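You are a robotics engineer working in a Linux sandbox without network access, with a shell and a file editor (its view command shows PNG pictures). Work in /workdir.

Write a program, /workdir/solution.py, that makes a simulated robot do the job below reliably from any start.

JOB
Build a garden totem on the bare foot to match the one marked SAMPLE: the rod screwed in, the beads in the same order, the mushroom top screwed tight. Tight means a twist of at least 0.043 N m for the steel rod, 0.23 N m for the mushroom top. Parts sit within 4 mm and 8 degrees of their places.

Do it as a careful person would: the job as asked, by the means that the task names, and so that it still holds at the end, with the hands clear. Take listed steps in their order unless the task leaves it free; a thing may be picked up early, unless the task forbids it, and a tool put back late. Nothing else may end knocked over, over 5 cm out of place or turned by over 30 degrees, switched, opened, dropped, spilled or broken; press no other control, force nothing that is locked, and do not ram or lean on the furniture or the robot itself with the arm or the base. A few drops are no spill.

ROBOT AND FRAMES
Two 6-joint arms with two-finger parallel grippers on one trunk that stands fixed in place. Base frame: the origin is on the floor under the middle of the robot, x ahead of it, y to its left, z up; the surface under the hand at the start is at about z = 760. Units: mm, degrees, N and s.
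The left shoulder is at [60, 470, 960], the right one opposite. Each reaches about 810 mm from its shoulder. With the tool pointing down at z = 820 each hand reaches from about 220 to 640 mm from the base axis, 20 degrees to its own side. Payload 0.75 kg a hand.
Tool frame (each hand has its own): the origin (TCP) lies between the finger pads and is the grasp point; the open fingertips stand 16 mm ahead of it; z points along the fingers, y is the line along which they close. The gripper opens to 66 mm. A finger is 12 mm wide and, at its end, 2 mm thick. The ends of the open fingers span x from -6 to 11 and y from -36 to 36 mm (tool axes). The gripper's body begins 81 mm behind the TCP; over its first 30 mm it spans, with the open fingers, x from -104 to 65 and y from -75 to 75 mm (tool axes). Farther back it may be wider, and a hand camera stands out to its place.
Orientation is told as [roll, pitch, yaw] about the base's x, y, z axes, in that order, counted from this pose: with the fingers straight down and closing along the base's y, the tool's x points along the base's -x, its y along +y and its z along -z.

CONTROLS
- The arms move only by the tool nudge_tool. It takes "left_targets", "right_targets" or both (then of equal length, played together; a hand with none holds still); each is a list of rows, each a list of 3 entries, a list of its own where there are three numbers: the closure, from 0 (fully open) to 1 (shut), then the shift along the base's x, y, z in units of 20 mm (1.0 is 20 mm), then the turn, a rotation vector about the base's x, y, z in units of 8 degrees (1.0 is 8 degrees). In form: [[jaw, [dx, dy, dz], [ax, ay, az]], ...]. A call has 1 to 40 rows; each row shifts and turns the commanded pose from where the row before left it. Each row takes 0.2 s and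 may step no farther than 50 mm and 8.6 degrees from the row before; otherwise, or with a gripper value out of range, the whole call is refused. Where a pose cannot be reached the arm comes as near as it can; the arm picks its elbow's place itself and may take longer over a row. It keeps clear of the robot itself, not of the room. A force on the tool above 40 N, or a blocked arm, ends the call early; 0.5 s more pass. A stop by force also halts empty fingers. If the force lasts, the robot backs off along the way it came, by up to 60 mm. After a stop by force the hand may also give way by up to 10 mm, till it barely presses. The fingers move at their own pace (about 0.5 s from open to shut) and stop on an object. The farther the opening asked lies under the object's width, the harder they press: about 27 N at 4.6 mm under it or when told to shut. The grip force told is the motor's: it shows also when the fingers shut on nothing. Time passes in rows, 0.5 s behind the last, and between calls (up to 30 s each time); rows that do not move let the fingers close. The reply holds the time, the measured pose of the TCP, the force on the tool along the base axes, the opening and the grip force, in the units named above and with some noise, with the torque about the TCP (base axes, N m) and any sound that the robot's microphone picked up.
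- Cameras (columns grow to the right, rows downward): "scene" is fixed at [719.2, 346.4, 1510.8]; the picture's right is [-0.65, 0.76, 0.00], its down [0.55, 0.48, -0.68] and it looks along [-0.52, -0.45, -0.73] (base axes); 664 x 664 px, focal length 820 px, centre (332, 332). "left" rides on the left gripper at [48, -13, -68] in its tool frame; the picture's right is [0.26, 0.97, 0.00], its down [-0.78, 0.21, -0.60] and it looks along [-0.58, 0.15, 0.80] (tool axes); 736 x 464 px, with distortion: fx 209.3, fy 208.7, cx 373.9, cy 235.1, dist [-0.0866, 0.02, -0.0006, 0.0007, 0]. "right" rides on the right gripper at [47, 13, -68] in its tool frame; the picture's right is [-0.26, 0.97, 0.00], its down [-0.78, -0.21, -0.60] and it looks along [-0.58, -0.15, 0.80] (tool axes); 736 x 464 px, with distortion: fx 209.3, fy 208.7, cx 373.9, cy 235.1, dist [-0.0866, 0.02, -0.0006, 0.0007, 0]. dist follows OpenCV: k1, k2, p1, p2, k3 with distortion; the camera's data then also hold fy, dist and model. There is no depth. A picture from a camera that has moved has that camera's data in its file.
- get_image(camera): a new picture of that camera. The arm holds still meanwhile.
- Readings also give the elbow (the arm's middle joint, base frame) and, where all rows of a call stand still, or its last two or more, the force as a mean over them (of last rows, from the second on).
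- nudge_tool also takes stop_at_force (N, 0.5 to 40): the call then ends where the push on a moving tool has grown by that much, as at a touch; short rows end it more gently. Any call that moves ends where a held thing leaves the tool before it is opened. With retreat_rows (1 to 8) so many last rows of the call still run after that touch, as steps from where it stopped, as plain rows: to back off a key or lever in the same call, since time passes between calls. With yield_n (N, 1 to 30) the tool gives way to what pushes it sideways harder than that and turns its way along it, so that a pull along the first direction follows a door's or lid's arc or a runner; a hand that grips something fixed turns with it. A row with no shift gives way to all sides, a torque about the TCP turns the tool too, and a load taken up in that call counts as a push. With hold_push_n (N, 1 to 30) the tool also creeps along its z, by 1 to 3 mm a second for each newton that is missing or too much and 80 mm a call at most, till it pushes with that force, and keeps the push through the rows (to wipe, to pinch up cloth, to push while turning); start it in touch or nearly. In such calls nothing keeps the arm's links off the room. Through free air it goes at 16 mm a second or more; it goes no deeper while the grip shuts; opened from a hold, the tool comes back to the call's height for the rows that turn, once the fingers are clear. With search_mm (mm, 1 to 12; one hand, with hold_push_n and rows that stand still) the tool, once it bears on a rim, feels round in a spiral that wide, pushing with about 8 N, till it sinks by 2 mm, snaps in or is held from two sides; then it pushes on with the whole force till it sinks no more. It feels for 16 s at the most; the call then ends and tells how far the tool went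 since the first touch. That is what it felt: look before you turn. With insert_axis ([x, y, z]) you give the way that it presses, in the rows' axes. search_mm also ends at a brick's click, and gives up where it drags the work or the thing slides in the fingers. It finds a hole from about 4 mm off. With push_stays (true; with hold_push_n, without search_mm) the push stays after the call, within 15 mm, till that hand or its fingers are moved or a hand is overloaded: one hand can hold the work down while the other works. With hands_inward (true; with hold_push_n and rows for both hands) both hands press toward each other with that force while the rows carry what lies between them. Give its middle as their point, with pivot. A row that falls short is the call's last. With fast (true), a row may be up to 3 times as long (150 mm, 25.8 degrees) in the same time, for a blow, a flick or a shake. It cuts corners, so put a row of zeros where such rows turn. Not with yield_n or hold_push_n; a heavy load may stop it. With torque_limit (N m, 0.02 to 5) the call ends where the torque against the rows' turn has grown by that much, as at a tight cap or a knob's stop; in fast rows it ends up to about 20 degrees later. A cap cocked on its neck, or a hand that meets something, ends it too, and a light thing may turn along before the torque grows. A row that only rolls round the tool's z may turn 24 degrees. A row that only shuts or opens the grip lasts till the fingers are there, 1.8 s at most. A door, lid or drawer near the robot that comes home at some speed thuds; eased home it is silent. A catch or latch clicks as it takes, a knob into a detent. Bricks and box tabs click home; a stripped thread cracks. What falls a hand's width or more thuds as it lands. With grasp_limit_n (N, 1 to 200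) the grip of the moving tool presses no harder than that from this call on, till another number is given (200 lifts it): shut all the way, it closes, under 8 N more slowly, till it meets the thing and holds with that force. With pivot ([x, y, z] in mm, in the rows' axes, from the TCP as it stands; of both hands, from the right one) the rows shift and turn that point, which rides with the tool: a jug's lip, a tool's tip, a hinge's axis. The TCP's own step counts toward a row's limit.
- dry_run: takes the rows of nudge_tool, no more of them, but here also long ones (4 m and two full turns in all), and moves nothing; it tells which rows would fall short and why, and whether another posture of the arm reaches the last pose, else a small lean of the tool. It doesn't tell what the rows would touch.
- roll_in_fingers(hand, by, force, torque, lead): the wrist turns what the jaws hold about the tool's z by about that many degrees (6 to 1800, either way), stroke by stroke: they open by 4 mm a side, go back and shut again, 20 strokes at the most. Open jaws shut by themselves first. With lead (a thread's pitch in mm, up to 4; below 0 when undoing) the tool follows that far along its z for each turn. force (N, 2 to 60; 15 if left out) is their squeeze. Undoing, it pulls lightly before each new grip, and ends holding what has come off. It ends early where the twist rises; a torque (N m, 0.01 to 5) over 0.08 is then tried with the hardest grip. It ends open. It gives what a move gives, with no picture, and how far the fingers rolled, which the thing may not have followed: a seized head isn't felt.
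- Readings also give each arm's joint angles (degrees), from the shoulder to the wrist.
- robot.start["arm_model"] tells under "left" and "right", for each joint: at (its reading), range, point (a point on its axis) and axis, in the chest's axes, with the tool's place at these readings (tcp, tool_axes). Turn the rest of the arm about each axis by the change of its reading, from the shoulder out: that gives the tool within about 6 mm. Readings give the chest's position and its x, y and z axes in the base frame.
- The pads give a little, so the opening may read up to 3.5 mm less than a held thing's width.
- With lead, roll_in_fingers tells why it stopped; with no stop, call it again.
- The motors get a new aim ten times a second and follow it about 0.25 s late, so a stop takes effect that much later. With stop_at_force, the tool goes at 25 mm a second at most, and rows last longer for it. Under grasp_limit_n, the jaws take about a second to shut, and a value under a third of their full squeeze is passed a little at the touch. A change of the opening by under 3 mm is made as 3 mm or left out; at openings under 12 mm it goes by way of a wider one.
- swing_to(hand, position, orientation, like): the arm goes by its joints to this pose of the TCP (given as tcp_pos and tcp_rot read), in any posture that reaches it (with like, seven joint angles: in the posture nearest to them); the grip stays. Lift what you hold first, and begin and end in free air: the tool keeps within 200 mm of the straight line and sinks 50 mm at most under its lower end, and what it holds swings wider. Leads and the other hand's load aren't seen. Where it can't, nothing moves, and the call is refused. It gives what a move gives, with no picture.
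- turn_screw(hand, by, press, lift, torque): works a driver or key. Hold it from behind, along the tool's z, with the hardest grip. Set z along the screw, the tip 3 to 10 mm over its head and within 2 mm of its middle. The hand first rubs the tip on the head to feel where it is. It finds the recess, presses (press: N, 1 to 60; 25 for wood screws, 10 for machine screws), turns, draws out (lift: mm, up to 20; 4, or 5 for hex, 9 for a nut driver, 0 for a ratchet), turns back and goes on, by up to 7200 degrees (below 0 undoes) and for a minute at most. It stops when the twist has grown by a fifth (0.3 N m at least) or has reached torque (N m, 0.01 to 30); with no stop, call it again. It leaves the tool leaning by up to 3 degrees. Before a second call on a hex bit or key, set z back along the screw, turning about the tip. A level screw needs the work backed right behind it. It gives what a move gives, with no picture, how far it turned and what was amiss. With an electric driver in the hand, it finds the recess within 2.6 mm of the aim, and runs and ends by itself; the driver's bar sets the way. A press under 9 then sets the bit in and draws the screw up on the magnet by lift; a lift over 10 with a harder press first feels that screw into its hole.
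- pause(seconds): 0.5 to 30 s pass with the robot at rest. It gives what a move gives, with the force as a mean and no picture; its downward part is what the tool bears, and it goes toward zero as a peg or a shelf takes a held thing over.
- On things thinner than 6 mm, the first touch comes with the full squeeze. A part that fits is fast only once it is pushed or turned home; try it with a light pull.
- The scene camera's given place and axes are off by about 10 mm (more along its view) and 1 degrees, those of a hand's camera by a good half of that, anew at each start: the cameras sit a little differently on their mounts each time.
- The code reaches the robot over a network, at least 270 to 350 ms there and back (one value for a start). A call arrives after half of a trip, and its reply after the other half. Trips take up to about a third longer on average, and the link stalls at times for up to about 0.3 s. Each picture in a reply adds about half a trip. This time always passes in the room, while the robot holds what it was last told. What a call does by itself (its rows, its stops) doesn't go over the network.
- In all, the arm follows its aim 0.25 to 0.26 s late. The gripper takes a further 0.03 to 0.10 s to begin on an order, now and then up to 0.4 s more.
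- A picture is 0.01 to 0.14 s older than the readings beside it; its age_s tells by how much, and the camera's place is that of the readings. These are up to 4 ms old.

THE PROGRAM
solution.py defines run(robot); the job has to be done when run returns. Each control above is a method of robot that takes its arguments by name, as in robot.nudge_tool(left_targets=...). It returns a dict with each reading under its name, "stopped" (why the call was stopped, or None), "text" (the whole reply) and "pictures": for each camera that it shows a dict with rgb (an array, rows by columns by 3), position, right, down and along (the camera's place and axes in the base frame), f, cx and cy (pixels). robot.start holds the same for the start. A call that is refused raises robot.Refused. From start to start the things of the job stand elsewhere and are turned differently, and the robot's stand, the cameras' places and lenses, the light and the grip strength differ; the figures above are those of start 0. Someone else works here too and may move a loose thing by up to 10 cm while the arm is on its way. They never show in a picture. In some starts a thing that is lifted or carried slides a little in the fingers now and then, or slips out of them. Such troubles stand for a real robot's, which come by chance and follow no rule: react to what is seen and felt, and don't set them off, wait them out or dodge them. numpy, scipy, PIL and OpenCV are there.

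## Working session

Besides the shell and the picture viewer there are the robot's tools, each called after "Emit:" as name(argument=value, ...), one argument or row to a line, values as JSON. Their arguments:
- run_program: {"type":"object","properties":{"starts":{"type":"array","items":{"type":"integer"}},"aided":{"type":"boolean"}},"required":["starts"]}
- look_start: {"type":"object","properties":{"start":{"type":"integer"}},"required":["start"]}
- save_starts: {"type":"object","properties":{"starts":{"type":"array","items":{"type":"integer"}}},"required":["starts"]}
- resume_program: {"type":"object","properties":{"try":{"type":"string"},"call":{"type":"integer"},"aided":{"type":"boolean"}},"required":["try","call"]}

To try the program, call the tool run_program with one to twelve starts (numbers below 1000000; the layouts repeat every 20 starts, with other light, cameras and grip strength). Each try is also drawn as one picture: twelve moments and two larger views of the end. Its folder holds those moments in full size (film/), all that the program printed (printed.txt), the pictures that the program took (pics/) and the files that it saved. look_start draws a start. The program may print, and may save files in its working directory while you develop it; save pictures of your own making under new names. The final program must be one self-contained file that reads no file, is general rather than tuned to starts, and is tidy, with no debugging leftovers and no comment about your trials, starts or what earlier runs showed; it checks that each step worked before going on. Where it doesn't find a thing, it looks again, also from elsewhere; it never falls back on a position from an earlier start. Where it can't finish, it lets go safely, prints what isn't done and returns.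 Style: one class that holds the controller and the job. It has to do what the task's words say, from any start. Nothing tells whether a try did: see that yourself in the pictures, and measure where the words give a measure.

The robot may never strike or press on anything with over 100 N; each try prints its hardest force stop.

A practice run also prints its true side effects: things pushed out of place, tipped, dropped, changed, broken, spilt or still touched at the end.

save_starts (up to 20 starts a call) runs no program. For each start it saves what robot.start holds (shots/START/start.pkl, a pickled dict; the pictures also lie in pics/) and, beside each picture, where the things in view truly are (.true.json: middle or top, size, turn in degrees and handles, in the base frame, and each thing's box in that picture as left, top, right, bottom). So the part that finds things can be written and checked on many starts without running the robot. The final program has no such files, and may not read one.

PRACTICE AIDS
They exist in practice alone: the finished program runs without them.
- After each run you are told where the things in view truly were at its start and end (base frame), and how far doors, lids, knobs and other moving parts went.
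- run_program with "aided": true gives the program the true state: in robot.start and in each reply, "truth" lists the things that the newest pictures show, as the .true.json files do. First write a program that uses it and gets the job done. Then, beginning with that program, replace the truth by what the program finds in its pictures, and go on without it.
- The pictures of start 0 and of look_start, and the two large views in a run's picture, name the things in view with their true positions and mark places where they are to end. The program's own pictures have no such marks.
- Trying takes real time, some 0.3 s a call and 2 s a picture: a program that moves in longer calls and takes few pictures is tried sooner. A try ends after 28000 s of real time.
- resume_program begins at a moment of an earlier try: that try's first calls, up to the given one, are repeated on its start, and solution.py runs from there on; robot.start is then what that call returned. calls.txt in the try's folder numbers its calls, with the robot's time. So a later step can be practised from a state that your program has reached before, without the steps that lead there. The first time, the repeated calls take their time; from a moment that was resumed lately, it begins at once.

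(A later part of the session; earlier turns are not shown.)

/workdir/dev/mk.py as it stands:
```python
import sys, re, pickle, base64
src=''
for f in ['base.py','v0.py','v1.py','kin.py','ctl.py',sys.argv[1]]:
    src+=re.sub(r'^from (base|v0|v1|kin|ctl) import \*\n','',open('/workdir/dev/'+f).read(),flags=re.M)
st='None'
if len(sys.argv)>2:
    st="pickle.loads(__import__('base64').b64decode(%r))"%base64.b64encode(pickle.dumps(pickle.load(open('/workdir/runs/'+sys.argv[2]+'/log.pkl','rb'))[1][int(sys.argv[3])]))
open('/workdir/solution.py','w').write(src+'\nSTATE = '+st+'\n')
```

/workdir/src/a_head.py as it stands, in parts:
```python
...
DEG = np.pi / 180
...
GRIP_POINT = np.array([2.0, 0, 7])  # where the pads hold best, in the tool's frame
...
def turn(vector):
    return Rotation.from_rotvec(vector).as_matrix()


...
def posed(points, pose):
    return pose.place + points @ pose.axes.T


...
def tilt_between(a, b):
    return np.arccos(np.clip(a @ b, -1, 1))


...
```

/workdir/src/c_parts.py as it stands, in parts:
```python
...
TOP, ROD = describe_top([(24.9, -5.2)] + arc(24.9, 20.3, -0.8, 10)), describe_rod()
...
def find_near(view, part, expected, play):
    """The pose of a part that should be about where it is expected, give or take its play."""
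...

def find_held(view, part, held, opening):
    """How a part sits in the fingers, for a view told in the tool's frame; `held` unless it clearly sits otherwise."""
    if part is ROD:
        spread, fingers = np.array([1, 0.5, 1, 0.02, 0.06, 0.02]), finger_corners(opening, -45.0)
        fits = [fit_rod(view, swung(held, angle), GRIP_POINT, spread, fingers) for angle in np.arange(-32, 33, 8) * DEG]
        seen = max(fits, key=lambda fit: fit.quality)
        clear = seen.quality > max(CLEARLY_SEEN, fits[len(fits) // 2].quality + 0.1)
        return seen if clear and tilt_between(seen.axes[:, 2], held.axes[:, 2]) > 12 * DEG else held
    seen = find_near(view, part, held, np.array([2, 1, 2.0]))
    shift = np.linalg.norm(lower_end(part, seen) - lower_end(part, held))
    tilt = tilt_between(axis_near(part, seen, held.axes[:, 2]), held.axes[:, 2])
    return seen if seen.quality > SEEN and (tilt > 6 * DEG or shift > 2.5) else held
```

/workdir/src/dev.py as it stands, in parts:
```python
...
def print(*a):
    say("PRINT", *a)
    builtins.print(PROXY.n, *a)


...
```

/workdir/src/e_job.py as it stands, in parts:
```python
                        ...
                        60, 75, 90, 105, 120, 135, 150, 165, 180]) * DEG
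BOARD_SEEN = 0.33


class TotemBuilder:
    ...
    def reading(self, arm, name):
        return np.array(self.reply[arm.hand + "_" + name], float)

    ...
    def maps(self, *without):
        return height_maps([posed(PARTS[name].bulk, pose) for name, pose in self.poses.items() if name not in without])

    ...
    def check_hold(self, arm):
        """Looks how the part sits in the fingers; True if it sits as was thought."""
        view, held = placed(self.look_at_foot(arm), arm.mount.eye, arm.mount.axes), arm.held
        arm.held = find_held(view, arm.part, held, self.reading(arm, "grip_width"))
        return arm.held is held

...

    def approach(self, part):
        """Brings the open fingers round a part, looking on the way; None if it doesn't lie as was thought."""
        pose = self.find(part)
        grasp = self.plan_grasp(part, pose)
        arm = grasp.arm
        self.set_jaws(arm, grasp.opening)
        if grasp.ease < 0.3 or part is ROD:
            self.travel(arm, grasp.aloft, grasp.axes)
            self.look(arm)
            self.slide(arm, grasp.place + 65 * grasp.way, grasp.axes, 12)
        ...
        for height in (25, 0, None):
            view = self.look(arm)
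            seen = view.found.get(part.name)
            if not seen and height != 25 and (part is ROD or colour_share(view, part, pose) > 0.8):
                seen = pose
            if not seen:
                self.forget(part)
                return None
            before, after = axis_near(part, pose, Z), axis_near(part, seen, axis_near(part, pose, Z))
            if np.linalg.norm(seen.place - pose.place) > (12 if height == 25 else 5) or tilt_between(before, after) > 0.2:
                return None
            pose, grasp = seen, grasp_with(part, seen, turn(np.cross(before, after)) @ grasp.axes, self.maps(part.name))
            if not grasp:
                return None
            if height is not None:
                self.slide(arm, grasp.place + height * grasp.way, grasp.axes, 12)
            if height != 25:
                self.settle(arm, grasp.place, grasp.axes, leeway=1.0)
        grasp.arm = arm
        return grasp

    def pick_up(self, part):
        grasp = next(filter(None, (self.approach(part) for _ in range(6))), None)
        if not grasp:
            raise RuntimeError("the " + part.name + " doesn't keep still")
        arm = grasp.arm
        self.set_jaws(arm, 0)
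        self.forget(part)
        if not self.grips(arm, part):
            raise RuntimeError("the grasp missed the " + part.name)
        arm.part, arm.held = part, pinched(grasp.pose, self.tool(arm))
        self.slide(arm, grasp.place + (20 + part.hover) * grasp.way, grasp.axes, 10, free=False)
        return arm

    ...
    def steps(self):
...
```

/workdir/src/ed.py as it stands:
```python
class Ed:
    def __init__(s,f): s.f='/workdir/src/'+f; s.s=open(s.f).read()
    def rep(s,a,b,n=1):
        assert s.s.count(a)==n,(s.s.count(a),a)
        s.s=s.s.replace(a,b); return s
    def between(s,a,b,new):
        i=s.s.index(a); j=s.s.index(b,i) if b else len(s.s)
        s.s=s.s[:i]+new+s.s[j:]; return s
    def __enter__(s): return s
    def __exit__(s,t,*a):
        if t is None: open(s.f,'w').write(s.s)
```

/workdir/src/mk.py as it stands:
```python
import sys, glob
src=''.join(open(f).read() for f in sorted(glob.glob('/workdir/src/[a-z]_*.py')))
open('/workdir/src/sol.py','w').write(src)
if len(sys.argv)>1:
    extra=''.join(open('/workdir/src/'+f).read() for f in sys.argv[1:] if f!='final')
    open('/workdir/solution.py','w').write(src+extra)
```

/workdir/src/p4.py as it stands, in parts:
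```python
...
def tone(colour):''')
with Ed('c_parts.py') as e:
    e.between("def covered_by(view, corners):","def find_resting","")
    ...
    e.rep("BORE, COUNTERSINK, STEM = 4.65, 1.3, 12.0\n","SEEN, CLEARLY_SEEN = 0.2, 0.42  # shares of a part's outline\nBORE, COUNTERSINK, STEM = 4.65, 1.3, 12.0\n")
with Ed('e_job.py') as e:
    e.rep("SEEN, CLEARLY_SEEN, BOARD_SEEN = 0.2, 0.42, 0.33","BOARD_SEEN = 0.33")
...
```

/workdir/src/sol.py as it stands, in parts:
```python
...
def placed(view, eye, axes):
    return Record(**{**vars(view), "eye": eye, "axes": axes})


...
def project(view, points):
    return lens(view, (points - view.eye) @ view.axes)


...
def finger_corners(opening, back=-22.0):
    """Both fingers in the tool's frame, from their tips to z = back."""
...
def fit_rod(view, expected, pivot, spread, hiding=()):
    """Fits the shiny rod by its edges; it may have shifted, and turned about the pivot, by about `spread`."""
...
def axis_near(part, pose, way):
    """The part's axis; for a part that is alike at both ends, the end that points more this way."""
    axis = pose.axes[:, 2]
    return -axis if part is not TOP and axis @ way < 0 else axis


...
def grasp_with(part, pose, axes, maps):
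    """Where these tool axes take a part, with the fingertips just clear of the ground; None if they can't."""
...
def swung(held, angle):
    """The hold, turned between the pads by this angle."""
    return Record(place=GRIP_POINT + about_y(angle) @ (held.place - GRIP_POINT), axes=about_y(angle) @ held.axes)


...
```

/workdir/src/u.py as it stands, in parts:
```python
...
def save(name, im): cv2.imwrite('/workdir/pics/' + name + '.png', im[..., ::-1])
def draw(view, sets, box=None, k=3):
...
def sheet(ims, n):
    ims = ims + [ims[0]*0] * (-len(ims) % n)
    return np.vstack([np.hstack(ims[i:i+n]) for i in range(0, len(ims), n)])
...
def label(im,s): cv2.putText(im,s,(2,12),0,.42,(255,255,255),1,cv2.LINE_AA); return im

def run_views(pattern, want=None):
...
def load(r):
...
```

```bash
cd /workdir; awk '$1<=146' runs/033_start210/log.txt | grep -v "  look \|view_spot\|recover\|lock_on" | cut -c1-215 | head -90
```

```text
   0     0 == STEP find_board
   6     8 == STEP read_sample
   9    21 == STEP add steel rod
   9    21   grasp steel rod left pose pose([-10. -85.  72.] z[0.0, 0.0, 1.0]) true [-10. -85.  72.] t0 y-90 q [-59.5  62.5  36.8  -1.   47.8  -0.2] lean 32 lack 0.0 ease 0.8
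  20    42   approach steel rod -> pose([-11.  -83.3  55. ] z[0.26, -0.46, -0.85]) | true [-10. -85.  72.] t0 y-90
  22    48   pick_up steel rod -> left | true [-16. -73. 185.] t0 y-90
  24    51      held steel rod est [  3.    1.5 187.7] t0 true [  4.   1. 188.] t0 y-84 foot [ 0.  0. 15.] t0 y-90 w 6.8
  24    51      hold changed pose([-11.6   0.  -15. ] z[-0.53, -0.0, -0.85]) -> pose([ -6.8  -1.6 -17.1] z[-0.33, -0.05, -0.94] q0.48) est [ -1.3   4.7 186.9]
  26    55      held steel rod est [  0.8   0.8 192.3] t0 true [  5.  -3. 193.] t13 y-85 foot [ 0.  0. 15.] t0 y-90 w 6.8
  52    90      sink 0.3/-4 -1.1/2 -0.9/-2 -1.9/2 2.3/-3 1.9/0 1.2/0 2.0/1 1.4/0 2.5/0 -2.2/1 1.1/3 -0.7/0 3.4/-3 5.5/0 -0.6/2 -1.0/1 -2.7/2 1.3/-1 -2.2/1 2.2/-1 -2.1/2 0.5/0 2.4/1 0.7/5 2.6/6
  53    90      held steel rod est [ 11.1   6.3 101.1] t0 true [ 16.   2. 101.] t14 y-85 foot [ 0.  0. 15.] t0 y-90 w 6.8
  54    92      length felt [-0.3 -0.  -0.9]
  56    93      held steel rod est [  1.6   0.7 107.9] t0 true [  7.  -3. 107.] t14 y-85 foot [ 0.  0. 15.] t0 y-90 w 6.8
  65   105      sink -1.2/0 0.1/0 1.9/7 3.8/5 5.8/7
  66   105      held steel rod est [  1.9  -0.9 101.8] t0 true [  7.  -5. 101.] t15 y-85 foot [ 0.  0. 15.] t0 y-90 w 6.8
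  66   105   touch got 0.2 end [ 2.3 -1.3 29.8] true [  7.  -5. 101.] t15 y-85 foot [ 0.  0. 15.] t0 y-90
  68   108      held steel rod est [  2.   -0.8 120.5] t0 true [  7.  -5. 119.] t15 y-85 foot [ 0.  0. 15.] t0 y-90 w 6.8
  70   110      held steel rod est [ -0.8   1.4 102.1] t0 true [  4.  -3. 101.] t15 y-85 foot [ 0.  0. 15.] t0 y-90 w 6.8
  80   124      sink -0.8/0 2.2/1 1.7/1 3.7/4 5.7/6
  81   124      held steel rod est [  1.1  -0.8 101.8] t0 true [  6.  -5. 101.] t15 y-85 foot [ 0.  0. 15.] t0 y-90 w 6.8
  81   124   touch got 0.2 end [ 1.3 -1.1 29.8] true [  6.  -5. 101.] t15 y-85 foot [ 0.  0. 15.] t0 y-90
  83   126      held steel rod est [  1.3  -0.5 121.2] t0 true [  6.  -5. 120.] t15 y-85 foot [ 0.  0. 15.] t0 y-90 w 6.8
  85   129      held steel rod est [  0.8  -0.4 106.4] t0 true [  5.  -3. 106.] t11 y-84 foot [ 0.  0. 15.] t0 y-90 w 6.8
  90   136      sink -1.7/2 0.5/0 2.0/1 4.1/6 5.9/7
  91   136      held steel rod est [  1.5  -1.3 102. ] t0 true [  6.  -5. 101.] t12 y-83 foot [ 0.  0. 15.] t0 y-90 w 6.8
  91   136   touch got 0.0 end [ 2.  -2.1 30. ] true [  6.  -5. 101.] t12 y-83 foot [ 0.  0. 15.] t0 y-90
  93   139      held steel rod est [  0.4   0.  120.9] t4 true [  6.  -5. 120.] t13 y-83 foot [ 0.  0. 15.] t0 y-90 w 6.8
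  95   141      held steel rod est [  1.2  -0.  107.8] t0 true [  8.  -7. 106.] t20 y-84 foot [ 0.  0. 15.] t0 y-90 w 6.8
 104   154      sink -0.2/-3 2.0/-1 2.0/2 2.9/5 4.8/6
 105   154      held steel rod est [  0.9  -0.7 100.7] t0 true [ 8. -8. 99.] t21 y-84 foot [ 0.  0. 15.] t0 y-90 w 6.8
 109   158      held steel rod est [  1.5  -1.  100.6] t0 true [ 8. -8. 98.] t22 y-83 foot [ 0.  0. 15.] t0 y-90 w 6.8
 109   158   touch got 1.4 end [ 1.5 -1.2 28.6] true [ 8. -8. 98.] t22 y-83 foot [ 0.  0. 15.] t0 y-90
 111   161      held steel rod est [  2.4  -2.4 122.7] t3 true [  8.  -8. 121.] t22 y-84 foot [ 0.  0. 15.] t0 y-90 w 6.8
 113   164      held steel rod est [  0.4  -0.4 106.3] t0 true [  4.  -3. 106.] t10 y-82 foot [ 0.  0. 15.] t0 y-90 w 6.8
 118   171      sink 0.8/0 0.3/2 2.3/0 4.1/0 5.3/7
 119   171      held steel rod est [  2.6  -2.3 101.5] t1 true [  7.  -5. 101.] t10 y-81 foot [ 0.  0. 15.] t0 y-90 w 6.8
 123   176      held steel rod est [  1.7  -0.8 101.7] t0 true [  6.  -3. 101.] t10 y-80 foot [-1.  1. 15.] t0 y-90 w 6.5
 123   176   touch got 0.3 end [ 1.6 -1.3 29.7] true [  6.  -3. 101.] t10 y-80 foot [-1.  1. 15.] t0 y-90
 125   178      held steel rod est [ -0.2   2.8 123.7] t8 true [  6.  -3. 123.] t10 y-80 foot [-1.  1. 15.] t0 y-90 w 6.5
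 127   181      held steel rod est [ -4.4   7.4 107.4] t0 true [  4.  -1. 104.] t26 y-83 foot [-1.  1. 15.] t0 y-90 w 6.5
 137   194      sink -2.0/-2 5.5/-3 -0.5/5 1.5/0 2.9/5
 138   194      held steel rod est [-3.3  4.8 99.1] t0 true [ 5. -4. 96.] t27 y-82 foot [-1.  1. 15.] t0 y-90 w 6.5
 138   194   touch got 2.9 end [-3.   4.3 27.1] true [ 5. -4. 96.] t27 y-82 foot [-1.  1. 15.] t0 y-90
 140   200   let_go left 206.00 -> None 
 141   200   height_on_totem view steel rod -> None | true [ 50. -79.   4.] t90 y76
 141   200 PRINT Trouble: the steel rod doesn't show on the totem
 145   207   height_on_totem view steel rod -> None | true [ 50. -79.   4.] t90 y76
```

```bash
cd /workdir/runs; python3 - <<'EOF'
import glob,re
n=0
for d in sorted(glob.glob('0*_start*')):
    run=int(d[:3])
    if run<20: continue
    try: L=open(d+'/log.txt').read().split('\n')
    except: continue
    H=[(l[:4],re.search(r'est (\[.*?\]) t(\d+) true (\[.*?\]) t(\d+)',l)) for l in L if 'held steel rod' in l]
    H=[(a,m) for a,m in H if m]
    if not H: continue
    n+=1
    dev=[abs(int(m[2])-min(int(m[4]),180-int(m[4]))) for a,m in H]
    ch=[l[:4] for i,l in enumerate(L) if 'hold changed' in l and 'steel rod' in L[i-1]]
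    nt=sum('touch got' in l and 'steel rod' in L[i-1] for i,l in enumerate(L))
    if max(dev)>=2 or ch or nt>1: print(d,'dev',dev[:14],'changed',ch,'touches',nt)
print(n)
EOF
cd /workdir/src; cat > t46.py <<'EOF'
from u import *
R=run_views('033_start210', lambda r: r.part=='steel rod')
ims=[]
for r in R[:2]+R[3:5]:
    v=load(r); w=placed(v,*r.mount); held=Record(**r.held)
    fits=[fit_rod(w, swung(held, a), GRIP_POINT, np.array([1, 0.5, 1, 0.02, 0.06, 0.02]), finger_corners(r.opening,-45.)) for a in np.arange(-32, 33, 8) * DEG]
    print(r.tag,[(round(f.quality,2),round(tilt_between(f.axes[:,2],held.axes[:,2])/DEG)) for f in fits])
    f=max(fits,key=lambda f:f.quality)
    line=lambda p: project(w,posed(np.linspace(-72,72,19)[:,None]*Z,p))
    ims.append(label(draw(v,[line(held),line(f)],(230,100,530,464),2),r.tag))
save('rodheld',sheet(ims[:3],3))
EOF
python3 mk.py; python3 t46.py
```

```text
020_start1 dev [1, 2, 1] changed [] touches 0
020_start15 dev [1, 2, 1] changed [] touches 0
020_start18 dev [0, 1, 2, 2, 4, 5, 6, 7, 7, 7, 8, 3, 3, 3] changed ['  99', ' 182', ' 265', ' 355', ' 438'] touches 0
020_start3 dev [0, 2, 2, 3, 4, 4, 5, 6, 7, 7, 8, 9, 3, 3] changed ['  22', ' 107', ' 204', ' 304', ' 384'] touches 0
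021_start12 dev [2, 2, 0, 2, 1, 0, 0, 3, 8, 0, 0, 0, 2, 1] changed ['  58'] touches 0
021_start18 dev [1, 1, 0, 1, 1, 1, 4, 4, 5, 4, 5] changed [] touches 0
021_start3 dev [2, 1, 0, 1, 2, 2, 2, 3, 2] changed [] touches 0
021_start6 dev [1, 1, 0, 3, 2, 1, 0, 4, 0, 2, 0, 1, 0, 1] changed [] touches 0
024_start10 dev [2, 1, 1, 0] changed [] touches 0
024_start17 dev [1, 3, 3, 3, 3, 0, 0, 1, 1, 2, 16] changed ['  22', '  68', ' 132', ' 165'] touches 0
024_start18 dev [1, 2, 4, 4, 4, 4, 1, 0, 0, 0] changed ['  26', '  67'] touches 0
024_start19 dev [2, 2, 4, 3, 4, 4, 4, 4, 3, 4, 4, 4, 4, 4] changed ['  24', '  26', ' 100', ' 103', ' 115'] touches 0
024_start6 dev [1, 3, 4, 4, 4, 5, 0, 0, 1, 0] changed ['  24', '  62'] touches 0
024_start8 dev [2, 7, 9, 10, 11, 11, 6, 6, 7, 6, 7, 1, 7, 8] changed ['  27', '  69', ' 109', ' 112', ' 162', ' 165', ' 216', ' 219', ' 261', ' 264', ' 266', ' 268', ' 270', ' 272', ' 274', ' 276', ' 278'] touches 0
025_start19 dev [2, 2, 2, 0] changed [] touches 1
025_start40 dev [2, 2, 1, 0] changed [] touches 1
025_start41 dev [1, 2, 2, 0] changed [] touches 1
025_start46 dev [2, 2, 1, 0] changed [] touches 1
025_start50 dev [2, 23, 4, 4, 5, 2, 3] changed ['  32', '  34', '  79'] touches 1
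025_start8 dev [2, 2, 2, 0] changed [] touches 1
029_start50 dev [3, 4, 3, 0] changed [] touches 1
029_start69 dev [0, 0, 0, 1, 0, 0, 0, 2, 2, 2, 0] changed [] touches 3
033_start210 dev [0, 13, 14, 14, 15, 15, 15, 15, 15, 11, 12, 9, 20, 21] changed ['  24'] touches 6
55
033/210:24 [(np.float64(0.17), 26), (np.float64(0.16), 22), (np.float64(0.48), 13), (np.float64(0.34), 3), (np.float64(0.24), 1), (np.float64(0.22), 1), (np.float64(0.25), 12), (np.float64(0.22), 17), (np.float64(0.16), 21)]
033/210:26 [(np.float64(0.12), 26), (np.float64(0.16), 24), (np.float64(0.54), 11), (np.float64(0.41), 3), (np.float64(0.4), 1), (np.float64(0.39), 9), (np.float64(0.39), 11), (np.float64(0.3), 20), (np.float64(0.28), 22)]
033/210:56 [(np.float64(0.21), 37), (np.float64(0.24), 22), (np.float64(0.45), 10), (np.float64(0.45), 1), (np.float64(0.45), 2), (np.float64(0.44), 3), (np.float64(0.41), 13), (np.float64(0.37), 16), (np.float64(0.28), 22)]
033/210:66 [(np.float64(0.19), 37), (np.float64(0.4), 17), (np.float64(0.45), 10), (np.float64(0.49), 2), (np.float64(0.42), 2), (np.float64(0.4), 6), (np.float64(0.41), 13), (np.float64(0.37), 17), (np.float64(0.29), 23)]
```

View /workdir/pics/rodheld.png

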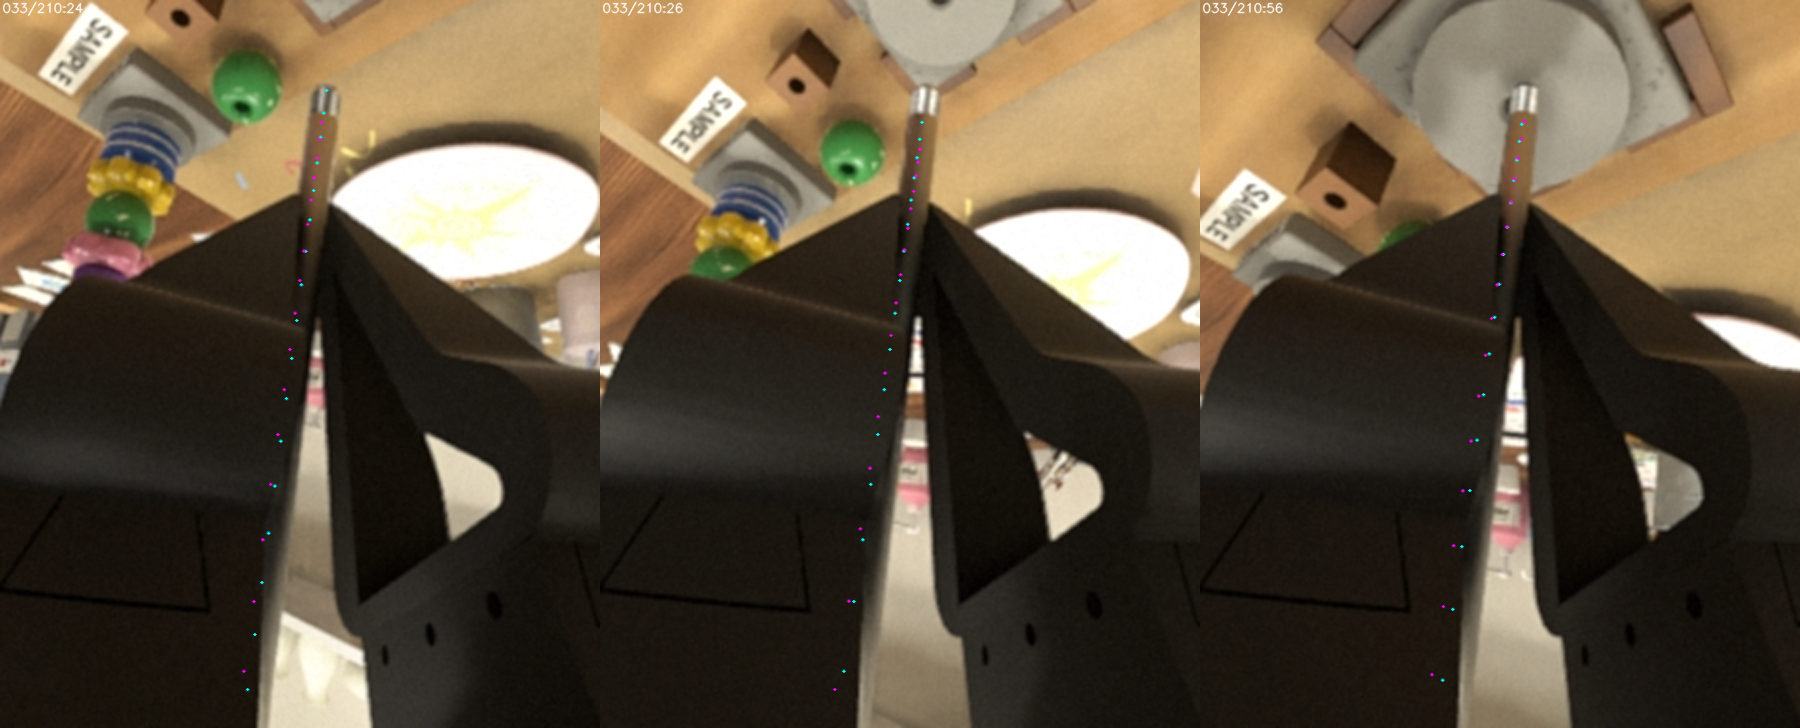

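```bash
cd /workdir/runs; python3 - <<'EOF'
import glob,re,numpy as np
V=lambda s: np.array(s.strip('[]').split(),float)
felt=[];errs={}
for d in sorted(glob.glob('0*_start*')):
    run=int(d[:3])
    if run<24 or run in (30,31,32): continue
    try: L=open(d+'/log.txt').read().split('\n')
    except: continue
    first=False
    for i,l in enumerate(L):
        if 'pick_up' in l and '->' in l: first=True
        m=re.search(r'length felt (\[.*?\])',l)
        if m and run>24: felt.append(round(float(np.linalg.norm(V(m[1]))),1))
        m=re.search(r'held (\w+ \w+) est (\[.*?\]) t(\d+) true (\[.*?\]) t(\d+)',l)
        if m and first:
            first=False; e=V(m[2])-V(m[4]); t=int(m[5]); t=min(t,180-t); dt=abs(int(m[3])-t)
            errs.setdefault(m[1][-3:],[]).append(np.linalg.norm(e))
            ch='hold changed' in L[i+1]
            if np.linalg.norm(e)>3.3 or dt>5 or ch: print(d,l[:4],m[1],e.round(1),'t',m[3],t,'CHANGED '+str((V(re.search(r'est (\[.*?\])',L[i+1])[1])-V(m[4])).round(1)) if ch else '')
print(sorted(felt)); print({k:(len(v),np.percentile(v,[50,90,100]).round(1)) for k,v in errs.items()})
EOF
awk '$1>=28 && $1<=82' 025_start50/log.txt | grep -v "  look " | cut -c1-190 | head -20
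```

```text
024_start10  160 blue bead [0.5 0.2 0.5] t 0 0 CHANGED [0.1 1.8 2.4]
024_start17   22 steel rod [ 1.  -0.7  0.7] t 0 1 CHANGED [ 1.  -0.1  2. ]
024_start18   26 steel rod [ 1.2  1.7 -1. ] t 0 1 CHANGED [ 1.2  1.3 -0.3]
024_start19   24 steel rod [ 3.1 -0.4  0.6] t 0 2 CHANGED [ 2.  -1.5  0.5]
024_start6   24 steel rod [ 1.6  1.1 -0.1] t 0 1 CHANGED [1.3 0.5 1.5]
024_start8   27 steel rod [ 1.6  2.3 -0.3] t 0 2 CHANGED [-0.9 -0.2 -0.1]
025_start19  291 blue bead [-3.2  0.  -1.2] t 1 2 
025_start19  356 green bead [-1.7  3.2  0.5] t 1 1 
025_start41  220 green bead [-1.2  1.2  0.3] t 0 9 CHANGED [-1.6  1.7  1.2]
025_start50   32 steel rod [-1.4  2.6 -0.4] t 0 2 CHANGED [-5.4 -2.1 -2.4]
025_start50  251 green bead [-0.6  7.6 -1. ] t 0 1 CHANGED [-0.4  4.7 -0.1]
025_start50  290 pink bead [-0.1  1.3  2.7] t 0 2 CHANGED [ 0.9  0.3 -0.5]
025_start8   25 steel rod [ 1.6  2.6 -1.3] t 0 2 
029_start50  207 yellow bead [-0.1  0.5  6.3] t 0 1 CHANGED [-0.1  0.5  0.2]
029_start64  259 green bead [-1.9 -1.1  0.3] t 0 11 
029_start69  287 yellow bead [-2.4  2.7 -1. ] t 0 3 
029_start73  308 yellow bead [-1.5  0.2  6.2] t 0 2 
029_start74  335 purple bead [ 2.  -0.9  0.2] t 0 1 CHANGED [-0.1  1.2 -0.1]
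033_start210   24 steel rod [-1.   0.5 -0.3] t 0 0 CHANGED [-5.3  3.7 -1.1]
[0.0, 0.0, 0.0, 0.1, 0.1, 0.1, 0.1, 0.1, 0.2, 0.2, 0.2, 0.2, 0.2, 0.3, 0.3, 0.4, 0.4, 0.4, 0.4, 0.4, 0.4, 0.4, 0.4, 0.4, 0.5, 0.8, 0.8, 0.8, 0.9, 0.9, 1.0]
{'rod': (40, array([1.3, 3. , 3.3])), 'ead': (176, array([1.5, 2.4, 7.7])), 'top': (38, array([1.4, 2.3, 2.9]))}
  28    48   approach steel rod -> pose([ -8.5 -84.2  55.2] z[0.39, 0.06, -0.92]) | true [ -8. -83.  72.] t2 y-90
  30    53   pick_up steel rod -> right | true [-11. -84. 174.] t4 y-91
  32    56      held steel rod est [ -0.4  -2.4 187.6] t0 true [  1.  -5. 188.] t2 y-52 foot [ 0.  0. 15.] t0 y-90 w 4.7
  32    56      hold changed pose([ -2.4  -0.  -10.5] z[-0.42, 0.0, -0.91]) -> pose([  3.9  -0.1 -11.3] z[-0.07, -0.02, -1.0] q0.27) est [ -4.4  -7.1 185.6]
  34    60      held steel rod est [  1.    0.7 191.9] t0 true [  8.   4. 193.] t23 y-41 foot [ 0.  0. 15.] t0 y-90 w 4.3
  34    60      hold changed pose([  3.9  -0.1 -11.3] z[-0.07, -0.02, -1.0] q0.27) -> pose([-3.6 -1.4 -9.9] z[-0.52, -0.05, -0.85] q0.30) est [  7.1   5.6 191. ]
  36    66      held steel rod est [ -2.3  -3.1 188.4] t0 true [ -3.  -7. 189.] t4 y-41 foot [ 0.  0. 15.] t0 y-90 w 4.2
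  62    99      sink -1.0/0 -1.6/0 -1.4/3 -2.1/2 -1.8/2 -1.8/2 0.1/2 -2.2/2 -1.9/1 -0.1/0 -2.6/0 -0.8/2 -0.5/2 -0.7/3 -0.6/3 -1.6/3 -1.5/2 -1.9/2 -1.3/1 -0.8/2 -1.3/1 0.0/1 -2.3/3 -0.2/0 2.0
  63    99      held steel rod est [ -9.7   8.4 101.8] t0 true [-10.   5. 102.] t4 y-41 foot [ 0.  0. 15.] t0 y-90 w 3.9
  64   101      length felt [-0.1 -0.  -0.2]
  66   102      held steel rod est [  1.1  -1.7 105.6] t0 true [  0.  -5. 106.] t5 y-41 foot [ 0.  0. 15.] t0 y-90 w 3.8
  76   116      sink -1.8/0 0.6/0 2.1/4 4.0/5 6.0/7
  77   116      held steel rod est [  1.5   2.2 102. ] t1 true [  1.  -1. 102.] t3 y-41 foot [ 0.  0. 15.] t0 y-90 w 3.4
  77   116   touch got -0.0 end [ 2.3  3.1 30. ] true [  1.  -1. 102.] t3 y-41 foot [ 0.  0. 15.] t0 y-90
  79   118      held steel rod est [  2.5   3.3 122.1] t0 true [  2.   0. 122.] t3 y-41 foot [ 0.  0. 15.] t0 y-90 w 3.4
  79   118      hold changed pose([ -3.8  -1.4 -10.1] z[-0.52, -0.05, -0.85]) -> pose([-9.4 -2.2 -6.7] z[-0.75, -0.12, -0.65] q0.26) est [  7.4   7.8 122.1]
  79   118 PRINT Trouble: the steel rod doesn't go in
  81   122   recover -> None 
```

```bash
cd /workdir/src; cat > /tmp/e6.py <<'EOF'
import sys; sys.path.insert(0,'/workdir/src')
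from ed import Ed
with Ed('c_parts.py') as e:
    e.between("def find_held(","    seen = find_near(view, part, held, np.array([2, 1, 2.0]))",'''def find_held(view, part, held):
    """How a bead or the top sits in the fingers, for a view in the tool's frame; `held` unless clearly otherwise."""
''')
with Ed('e_job.py') as e:
    e.rep('''        arm.held = find_held(view, arm.part, held, self.reading(arm, "grip_width"))
''','''        if arm.part is not ROD:  # the camera sees the rod end on; its hold is felt instead
            arm.held = find_held(view, arm.part, held)
''')
EOF
python3 /tmp/e6.py; cd ..; awk '$1>=236 && $1<=322' runs/033_start201/log.txt | grep -v "view_spot\|recover" | sed -E 's/dq \[[^]]*\] foot \[[^]]*\] cpu [0-9.]+//; s/(bl|ye|pi|pu|mu) \[[^]]*\] t[0-9]+\/[0-9?]+ q[0-9.]+;? ?//g' | cut -c1-200 | head -60
```

```text
 239   413      sink 0.4/-1 -1.0/3 -0.1/-2 1.0/5 -1.6/2 -0.7/3 -1.1/2 -1.8/2
 240   413   look left q0.54 at [ -0.    0.3 171. ]  | 
 240   413      held yellow bead est [  0.3   0.  158. ] t0 true [  0.  -1. 159.] t2 y28 foot [ 0.  0. 15.] t0 y-91 w 52.3
 240   413   touch got 13.5 end [  0.3   0.  150.5] true [  0.  -1. 159.] t2 y28 foot [ 0.  0. 15.] t0 y-91
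 243   421   let_go left 199.00 -> None 
 244   421   look left q0.57 at [ -0.4  -0.5 197.7]  | 
 244   421   height_on_totem view yellow bead -> 0.65 | true [-1. -1. 68.] t0 y28
 244   421 == STEP add green bead
 244   421   grasp green bead left pose pose([-156.8 -237.3   11.5] z[-0.31, 0.16, 0.94] q0.62) true [-157. -241.    9.] t6 y175 q [-70.8  54.7  61.8  24.1  32.7  -9.2] lean 18 lack 0.0 ease 0.9
 247   428   look left q0.50 at [-177.8 -241.7   83.7]  | gr [-1.1  0.2  1. ] t9/6 q0.54
 249   430   look left q0.50 at [-164.2 -242.2   43.5]  | gr [-1.8  0.1  0.8] t21/6 q0.46
 249   430   approach green bead -> None | true [-157. -241.    9.] t6 y175
 249   430   grasp green bead left pose pose([-158.8 -240.9    9.8] z[-0.34, -0.14, 0.93] q0.46) true [-157. -241.    9.] t6 y175 q [-68.8  57.6  53.    8.1  42.   33.4] lean 32 lack 3.8 ease 0.9
 252   435   look left q0.45 at [-181.7 -236.8   80. ]  | gr [-2.3  2.   2.8] t14/6 q0.47
 254   438   look left q0.41 at [-167.3 -236.    44.4]  | gr [-1.8  0.3  1.4] t16/6 q0.47
 257   442   look left q0.38 at [-161.6 -238.6   19.7]  | gr [-2.1  1.1  1.6] t31/6 q0.50
 257   442   approach green bead -> None | true [-157. -241.    9.] t6 y175
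 257   442   grasp green bead right pose pose([-159.1 -239.9   10.6] z[0.03, -0.53, 0.85] q0.50) true [-157. -241.    9.] t6 y175 q [ 56.7  35.1  92.5 -10.5  64.1 148.5] lean 47 lack 2.0 ease 0.7
 261   456   look right q0.37 at [-159.8 -238.7   86.8]  | gr [-0.1 -0.4 -1.2] t0/6 q0.54
 261   456   approach green bead -> None | true [-157. -241.    9.] t6 y175
 261   456   grasp green bead left pose pose([-157.1 -241.4    7.8] z[-0.0, -0.0, 1.0] q0.54) true [-157. -241.    9.] t6 y175 q [-67.1  55.9  57.4   1.7  35.6   3.3] lean 31 lack 6.1 ease 1.0
 265   470   look left q0.49 at [-160.4 -240.3   85. ]  | gr [-2.3  1.8  2.2] t14/6 q0.49
 265   470   approach green bead -> None | true [-157. -241.    9.] t6 y175
 265   470   grasp green bead left pose pose([-159.3 -239.2   11.2] z[-0.22, -0.1, 0.97] q0.49) true [-157. -241.    9.] t6 y175 q [-68.   56.8  55.6   5.2  38.8  24. ] lean 31 lack 0.0 ease 0.9
 268   475   look left q0.46 at [-173.7 -238.5   81.3]  | gr [-2.3  2.2  2.9] t73/6 q0.53
 268   475   approach green bead -> None | true [-157. -241.    9.] t6 y175
 268   475   grasp green bead right pose pose([-159.3 -238.8   11.9] z[0.96, -0.04, 0.28] q0.53) true [-157. -241.    9.] t6 y175 q [42.2 39.7 88.1 22.6 71.  33.2] lean 47 lack 0.0 ease 0.9
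 272   488   look right q0.49 at [-152.6 -241.6   86.2]  | gr [-0.   0.9 -0.7] t0/6 q0.54
 272   488   approach green bead -> None | true [-157. -241.    9.] t6 y175
 272   488   pick_up green bead RAISED the green bead doesn't keep still
 272   488 PRINT Trouble: the green bead doesn't keep still
 274   492   grasp green bead left pose pose([-157.  -240.1    8.3] z[0.0, -0.0, 1.0] q0.54) true [-157. -241.    9.] t6 y175 q [-67.   55.7  57.9   1.2  35.3   3.6] lean 32 lack 5.7 ease 1.0
 278   505   look left q0.50 at [-159.  -240.6   89.2]  | gr [-2.3  1.6  1.9] t14/6 q0.48
 278   505   approach green bead -> None | true [-157. -241.    9.] t6 y175
 278   505   grasp green bead left pose pose([-159.3 -239.4   10.9] z[-0.21, -0.14, 0.97] q0.48) true [-157. -241.    9.] t6 y175 q [-68.9  57.7  53.4   9.5  41.6  15.6] lean 31 lack 0.0 ease 0.9
 281   510   look left q0.47 at [-174.5 -240.    80. ]  | gr [-1.6  0.1  0.8] t14/6 q0.48
 283   512   look left q0.48 at [-165.5 -240.7   42.1]  | gr [-2.1  0.4  1.5] t19/6 q0.47
 285   515   look left q0.48 at [-164.1 -239.4   20.6]  | gr [-2.3  0.2  1.4] t0/6 q0.44
 285   515   approach green bead -> None | true [-157. -241.    9.] t6 y175
 285   515   grasp green bead left pose pose([-159.3 -240.8   10.4] z[-0.0, 0.0, 1.0] q0.44) true [-157. -241.    9.] t6 y175 q [-67.2  55.6  58.2   1.9  34.9   3. ] lean 31 lack 3.5 ease 1.0
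 288   520   look left q0.49 at [-157.3 -237.6   86.1]  | gr [-2.2  1.8  2.1] t14/6 q0.49
 288   520   approach green bead -> None | true [-157. -241.    9.] t6 y175
 288   520   grasp green bead left pose pose([-159.2 -239.2   11.1] z[-0.24, -0.09, 0.97] q0.49) true [-157. -241.    9.] t6 y175 q [-67.1  56.8  55.5   0.8  38.7  32.6] lean 32 lack 0.0 ease 0.9
 291   524   look left q0.49 at [-175.2 -234.7   77.5]  | gr [-1.7  0.3  1.4] t8/6 q0.61
 293   527   look left q0.39 at [-161.9 -237.1   41.1]  | gr [-1.9  0.2  1.4] t85/6 q0.51
 293   527   approach green bead -> None | true [-157. -241.    9.] t6 y175
 293   527   grasp green bead right pose pose([-158.9 -240.8   10.4] z[0.99, -0.15, 0.07] q0.51) true [-157. -241.    9.] t6 y175 q [37.8 44.6 84.5 30.7 79.  31.8] lean 47 lack 0.0 ease 0.8
 297   540   look right q0.43 at [-152.5 -245.8   78.7]  | gr [ 0.2  0.9 -0.9] t0/6 q0.46
 297   540   approach green bead -> None | true [-157. -241.    9.] t6 y175
 297   540   grasp green bead left pose pose([-156.8 -240.1    8.1] z[0.0, 0.0, 1.0] q0.46) true [-157. -241.    9.] t6 y175 q [-66.9  55.7  57.9   1.5  35.3   3.6] lean 31 lack 5.7 ease 1.0
 301   554   look left q0.49 at [-161.  -239.    84.5]  | gr [-1.4 -0.  -0.1] t0/6 q0.46
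 303   556   look left q0.49 at [-158.8 -239.2   46. ]  | gr [-1.8  0.2  0.8] t12/6 q0.44
 303   556   approach green bead -> None | true [-157. -241.    9.] t6 y175
 303   556   pick_up green bead RAISED the green bead doesn't keep still
 303   556 PRINT Trouble: the green bead doesn't keep still
 305   560   grasp green bead left pose pose([-158.8 -240.8    9.8] z[-0.22, 0.01, 0.97] q0.44) true [-157. -241.    9.] t6 y175 q [-70.2  57.5  55.   17.   39.3  -1.7] lean 25 lack 0.5 ease 0.9
 308   564   look left q0.51 at [-172.5 -244.7   82.3]  | gr [-2.9  1.8  2.4] t13/6 q0.47
 310   567   look left q0.51 at [-167.4 -242.3   45.7]  | gr [-1.8  0.1  0.8] t9/6 q0.57
 314   572   look left q0.43 at [-160.4 -239.    18.1]  | gr [-2.1  0.3  1.3] t12/6 q0.46
 315   574   approach green bead -> pose([-161.  -239.2   17.2] z[0.33, -0.45, -0.83]) | true [-157. -241.    9.] t6 y175
```

```bash
cd /workdir/src; cat > /tmp/e7.py <<'EOF'
import sys; sys.path.insert(0,'/workdir/src')
from ed import Ed
with Ed('e_job.py') as e:
    e.rep('''    def approach(self, part):
        """Brings the open fingers round a part, looking on the way; None if it doesn't lie as was thought."""''',
'''    def approach(self, part, slack):
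        """Brings the open fingers round a part, looking on the way; None if it shifts, or tilts by over `slack`."""''')
    e.between('''            before, after = axis_near(part, pose, Z)''','''            if not grasp:
                return None
            if height is not None''','''            before = axis_near(part, pose, Z)
            after, shift = axis_near(part, seen, before), np.linalg.norm(seen.place - pose.place)
            if shift > (12 if height == 25 else 5) or tilt_between(before, after) > slack:
                return None
            axes = turn(np.cross(before, after) * TILT_SLACKS[0] / slack) @ grasp.axes
            pose, grasp = seen, grasp_with(part, seen, axes, self.maps(part.name))
''')
    e.rep("(self.approach(part) for _ in range(6))","(self.approach(part, slack) for slack in TILT_SLACKS)")
    e.rep("BOARD_SEEN = 0.33\n","TILT_SLACKS = (0.2, 0.2, 0.3, 0.3, 0.45, 0.45)\nBOARD_SEEN = 0.33\n")
EOF
python3 /tmp/e7.py
cat > stats.py <<'EOF'
import glob,re,sys
for d in sorted(glob.glob('/workdir/runs/%s_start*'%sys.argv[1])):
    L=open(d+'/log.txt').read().split('\n'); steps=[]
    for l in L:
        if '== STEP' in l: steps.append([l.split('STEP ')[1],[]])
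        elif steps: steps[-1][1].append(l)
    out=[]
    for name,ls in steps:
        c=lambda s: sum(s in l for l in ls)
        if name.startswith('add'):
            got=[re.search(r'got (\S+)',l)[1] for l in ls if 'touch got' in l]
            s=name[4:6]+':'+('a%d'%c('  approach') if c('  approach')>1 else '')+('P%d'%c('  pick_up') if c('  pick_up')>1 else '')+'H'*c('hold changed')+'D'*c('set_down')+'!'*c('PRINT')+('('+','.join(got)+')' if len(got)>1 or name[4:6] in ('st',) else '')
            if not s.endswith(':'): out.append(s)
        elif name.startswith('tighten'):
            S=[re.search(r'f(\d+) (\w+) Tz (\S+) turn (\S+)',l) for l in ls if '  stroke' in l]
            sp=[re.search(r'-> (\S+)',l)[1] for l in ls if 'spare_thread' in l and '->' in l]
            out.append('%s[n%d sp %s end %s f%s]%s'%(name[8:],len(S),'/'.join(x[:3] for x in sp),' '.join('%s:%s'%(m[4],m[3]) for m in S[-2:]),S[-1][1] if S else '','!'*c('PRINT')))
        elif c('PRINT'): out.append(name+'!'*c('PRINT'))
    print(d.split('start')[1],' '.join(out))
EOF
python3 stats.py 033; python3 stats.py 029;  python3 mk.py dev.py
```

```text
200 st:(3.0) rod[n13 sp 5.1/1.3 end 0:0.06 0:0.05 f200] bl:a2P2! pi:a2P2! pu:(6.5,12.6) mu:a2P2! top[n15 sp 4.2/0.8 end 22:-0.24 9:-0.28 f19]
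201 st:(3.0) rod[n12 sp 5.2/0.0 end 0:0.11 0:0.09 f200] ye:a2P2! gr:a14P4!!! pi:a2P2! pu:a2P2! mu:a3P3!! top[n8 sp 4.8/0.0 end 58:-0.38 26:-0.45 f19]
203 st:(3.1) rod[n12 sp 4.8/0.0 end -1:-0.02 1:0.09 f200] bl:(3.0,12.1) ye:a2 pi:a2P2! pu:a2P2! mu:a2P2! top[n8 sp 5.0/0.7 end 51:-0.34 29:-0.47 f19]
205 st:(3.3) rod[n25 sp 2.8/1.7/0.4 end 0:0.16 0:0.23 f200] bl:a6P6!!!!!!!
206 st:(3.1) rod[n15 sp 3.6/2.3/0.7 end -1:0.07 1:0.11 f200] bl:a2P2! ye:a2P2! pi:a3P3!! pu:a2P2! mu:a2P2! top[n8 sp 3.7/0.0 end 54:-0.35 37:-0.47 f19]
208 st:(3.2) rod[n13 sp 6.0/0.0 end 0:-0.03 0:0.06 f200] bl:a2P2!(2.2,2.3,1.5,11.4) ye:(2.6,2.4,2.0,13.3) gr:a2P2! pi:a2P2!(7.1,13.3) pu:a2P2! mu:a2P2!(1.1,5.5) top[n15 sp 5.0/0.6 end 19:-0.10 17:-0.16 f19]
210 st:a6P6H!!!!!!!(0.2,0.2,0.0,1.4,0.3,2.9)
211 st:(3.0) rod[n27 sp 5.2/0.0 end 0:0.25 0:0.28 f200] ye:a2P2! gr:a2P2! pi:a2P2! pu:a3P2! mu:a2P2! top[n17 sp 5.0/0.7 end 69:-0.39 17:-0.31 f19]
19 st:(3.1) rod[n45 sp 6.1/0.0 end 0:0.21 0:0.23 f200] pu:(1.2,12.8) top[n25 sp 5.0/1.5 end 31:-0.30 39:-0.43 f19]
50 st:(3.3) rod[n13 sp 6.2/0.0 end 0:0.07 0:0.03 f200] ye:a2H pi:a3(-2.3,14.0) top[n8 sp 4.8/0.6 end 69:-0.35 11:-0.38 f19]
62 st:(2.8) rod[n11 sp 4.1/0.6 end 10:0.07 -1:-0.02 f200] top[n8 sp 5.0/0.8 end 80:-0.27 11:-0.41 f19]
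64 st:(2.9) rod[n21 sp 3.4/0.6 end 33:0.18 0:0.19 f200] top[n16 sp 4.9/0.2 end -3:-0.36 1:-0.27 f19]
65 st:(3.1) rod[n24 sp 5.2/0.0 end 0:0.13 0:0.16 f200] top[n15 sp 3.8/0.3 end 47:-0.25 3:-0.38 f19]
67 st:(3.1) rod[n23 sp 4.4/0.5 end 0:0.14 1:0.11 f200] pu:(2.9,14.9) top[n15 sp 5.0/0.9 end 91:-0.26 5:-0.33 f19]
69 st:!(0.5,1.4,3.1) rod[n22 sp 4.7/0.0 end 0:0.21 1:0.18 f200] ye:H!(3.8,11.3) pu:(1.9,0.3,1.9,13.4) mu:a2(0.4,1.2,-0.3,4.0) top[n15 sp 4.7/0.0 end 90:-0.23 19:-0.16 f19]
71 st:(2.9) rod[n30 sp 5.3/0.5 end 0:0.26 0:0.22 f200] mu:(-2.4,5.1) top[n17 sp 5.0/0.8 end 75:-0.18 8:-0.42 f19]
73 st:(3.3) rod[n35 sp 5.9/0.0 end 0:0.26 0:0.23 f200] bl:(0.9,-2.8,13.9) ye:a2P2D(1.1,11.5) pi:(-1.0,7.6,4.1,7.7,11.5) pu:(-7.0,13.5) top[n25 sp 5.0/0.6 end 53:0.27 1:-0.43 f19]
74 st:(2.9) rod[n22 sp 4.7/0.1 end 0:0.18 0:-0.01 f200] ye:a2P2! pu:H mu:a2P2! top[n15 sp 4.5/1.0 end 31:-0.29 15:-0.17 f19]
75 st:(2.8) rod[n12 sp 5.4/0.0 end 0:0.06 -1:0.06 f200] top[n8 sp 5.0/0.4 end 58:-0.40 11:-0.37 f19]
76 st:(3.2) rod[n22 sp 4.5/0.0 end 0:0.12 1:0.14 f200] bl:a2 pi:a2(2.8,14.5) top[n15 sp 4.2/1.0 end 40:-0.06 20:-0.32 f19]
```

```bash
cd /workdir/runs; for d in 033_start208 029_start69 029_start74 029_start76 033_start200 033_start203; do echo == $d; sed -n '/STEP tighten_top/,$p' $d/log.txt | grep "  stroke\|torque" | tail -6 | sed -E 's/foot \[.*y-?[0-9]+ Fz/Fz/' | cut -c1-210; done
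```

```text
== 033_start208
 597  1023   stroke h170.4 f19 False Tz 0.07 turn 111 [  2.   2. 172.] t0 y-12 Fz [ -7.6 -11.3   1.3]
 601  1034   stroke h170.0 f19 False Tz 0.27 turn 111 [  2.   2. 172.] t0 y-123 Fz [ -7.2 -10.   -1. ]
 603  1038    # ['stopped in row 4 (right hand): the torque grew by the amount asked; the commanded pose is now the measured one']
 606  1042   stroke h169.7 f19 True Tz -0.10 turn 19 [  1.   1. 172.] t0 y-142 Fz [-8.7 -7.6 -1.1]
 608  1045    # ['stopped in row 3 (right hand): the torque grew by the amount asked; the commanded pose is now the measured one']
 611  1050   stroke h169.7 f19 True Tz -0.16 turn 17 [  1.   0. 172.] t0 y-159 Fz [-8.2 -7.9 -5.4]
== 029_start69
 612  1087   stroke h170.2 f19 False Tz 0.15 turn 112 [  2.  -2. 172.] t0 y83 Fz [-15.    8.5   0.3]
 616  1099   stroke h169.8 f19 False Tz 0.32 turn 112 [  2.  -2. 172.] t0 y-29 Fz [-15.5   8.6  -0.1]
 618  1106    # ['stops so far: 1, the hardest at 40 N', 'stopped in row 16 (left hand): the torque grew by the amount asked; the commanded pose is now the measured one']
 621  1112   stroke h169.7 f19 True Tz -0.23 turn 90 [  1.  -2. 172.] t0 y-119 Fz [12.5 -7.2  4.6]
 623  1117    # ['stops so far: 1, the hardest at 40 N', 'stopped in row 6 (left hand): the torque grew by the amount asked; the commanded pose is now the measured one']
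 626  1121   stroke h169.7 f19 True Tz -0.16 turn 19 [  2.   0. 172.] t0 y-138 Fz [-5.2  6.5 -0.7]
== 029_start74
 463   892   stroke h170.0 f19 False Tz 0.15 turn 112 [  0.   0. 172.] t0 y-15 Fz [-10.9   6.2  -1.1]
 467   903   stroke h169.7 f19 False Tz 0.39 turn 112 [  0.   0. 172.] t0 y-127 Fz [-12.5   6.5   0.2]
 469   907    # ['stopped in row 5 (left hand): the torque grew by the amount asked; the commanded pose is now the measured one']
 472   911   stroke h169.7 f19 True Tz -0.29 turn 31 [  1.   0. 172.] t0 y-158 Fz [-5.7  6.1 -0.9]
 474   915    # ['stopped in row 3 (left hand): the torque grew by the amount asked; the commanded pose is now the measured one']
 477   918   stroke h169.7 f19 True Tz -0.17 turn 15 [  1.   1. 172.] t0 y-173 Fz [-6.   8.1 -1.1]
== 029_start76
 464   914   stroke h169.7 f19 False Tz 0.17 turn 113 [  1.  -1. 172.] t0 y93 Fz [-12.8   5.6  -0.3]
 468   925   stroke h169.7 f19 False Tz 0.24 turn 112 [  0.  -1. 172.] t0 y-19 Fz [-9.6  5.4 -0.5]
 470   931    # ['stopped in row 7 (left hand): the torque grew by the amount asked; the commanded pose is now the measured one']
 473   936   stroke h169.7 f19 True Tz -0.06 turn 40 [  0.   0. 172.] t0 y-59 Fz [-0.9  2.7 -2.1]
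 476   941    # ['stopped in row 4 (left hand): the torque grew by the amount asked; the commanded pose is now the measured one']
 479   945   stroke h169.7 f19 True Tz -0.32 turn 20 [  1.   0. 172.] t0 y-79 Fz [-6.8  8.3 -3.2]
== 033_start200
 466   848   stroke h169.7 f19 False Tz 0.08 turn 112 [  0.   0. 172.] t0 y33 Fz [-5.3 -9.6 -1.3]
 470   860   stroke h169.7 f19 False Tz 0.24 turn 110 [  0.   0. 172.] t0 y-77 Fz [ -8.  -10.5   0.4]
 472   864    # ['stopped in row 5 (right hand): the torque grew by the amount asked; the commanded pose is now the measured one']
 475   868   stroke h169.7 f19 True Tz -0.24 turn 22 [ -1.   1. 172.] t0 y-99 Fz [-7.9 -5.7 -2.7]
 477   872    # ['stopped in row 3 (right hand): the torque grew by the amount asked; the commanded pose is now the measured one']
 480   875   stroke h169.7 f19 True Tz -0.28 turn 9 [  0.   1. 172.] t0 y-108 Fz [-7.7 -6.5 -4.8]
== 033_start203
 421   728   stroke h171.4 f19 False Tz 0.01 turn 240 [  0.   0. 172.] t0 y139 Fz [ 5.1 -7.1 -2.7]
 425   738   stroke h170.5 f19 False Tz 0.20 turn 240 [  0.  -1. 172.] t0 y-101 Fz [ 2.1 -4.1 -5.1]
 427   741    # ['stopped in row 4 (left hand): the torque grew by the amount asked; the commanded pose is now the measured one']
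 430   745   stroke h169.7 f19 True Tz -0.34 turn 51 [  1.   0. 172.] t0 y-152 Fz [ 1.6 -1.7  0.4]
 432   748    # ['stopped in row 3 (left hand): the torque grew by the amount asked; the commanded pose is now the measured one']
 435   752   stroke h169.7 f19 True Tz -0.47 turn 29 [  0.  -1. 172.] t0 y179 Fz [ 1.3 -0.6 -0.2]
```

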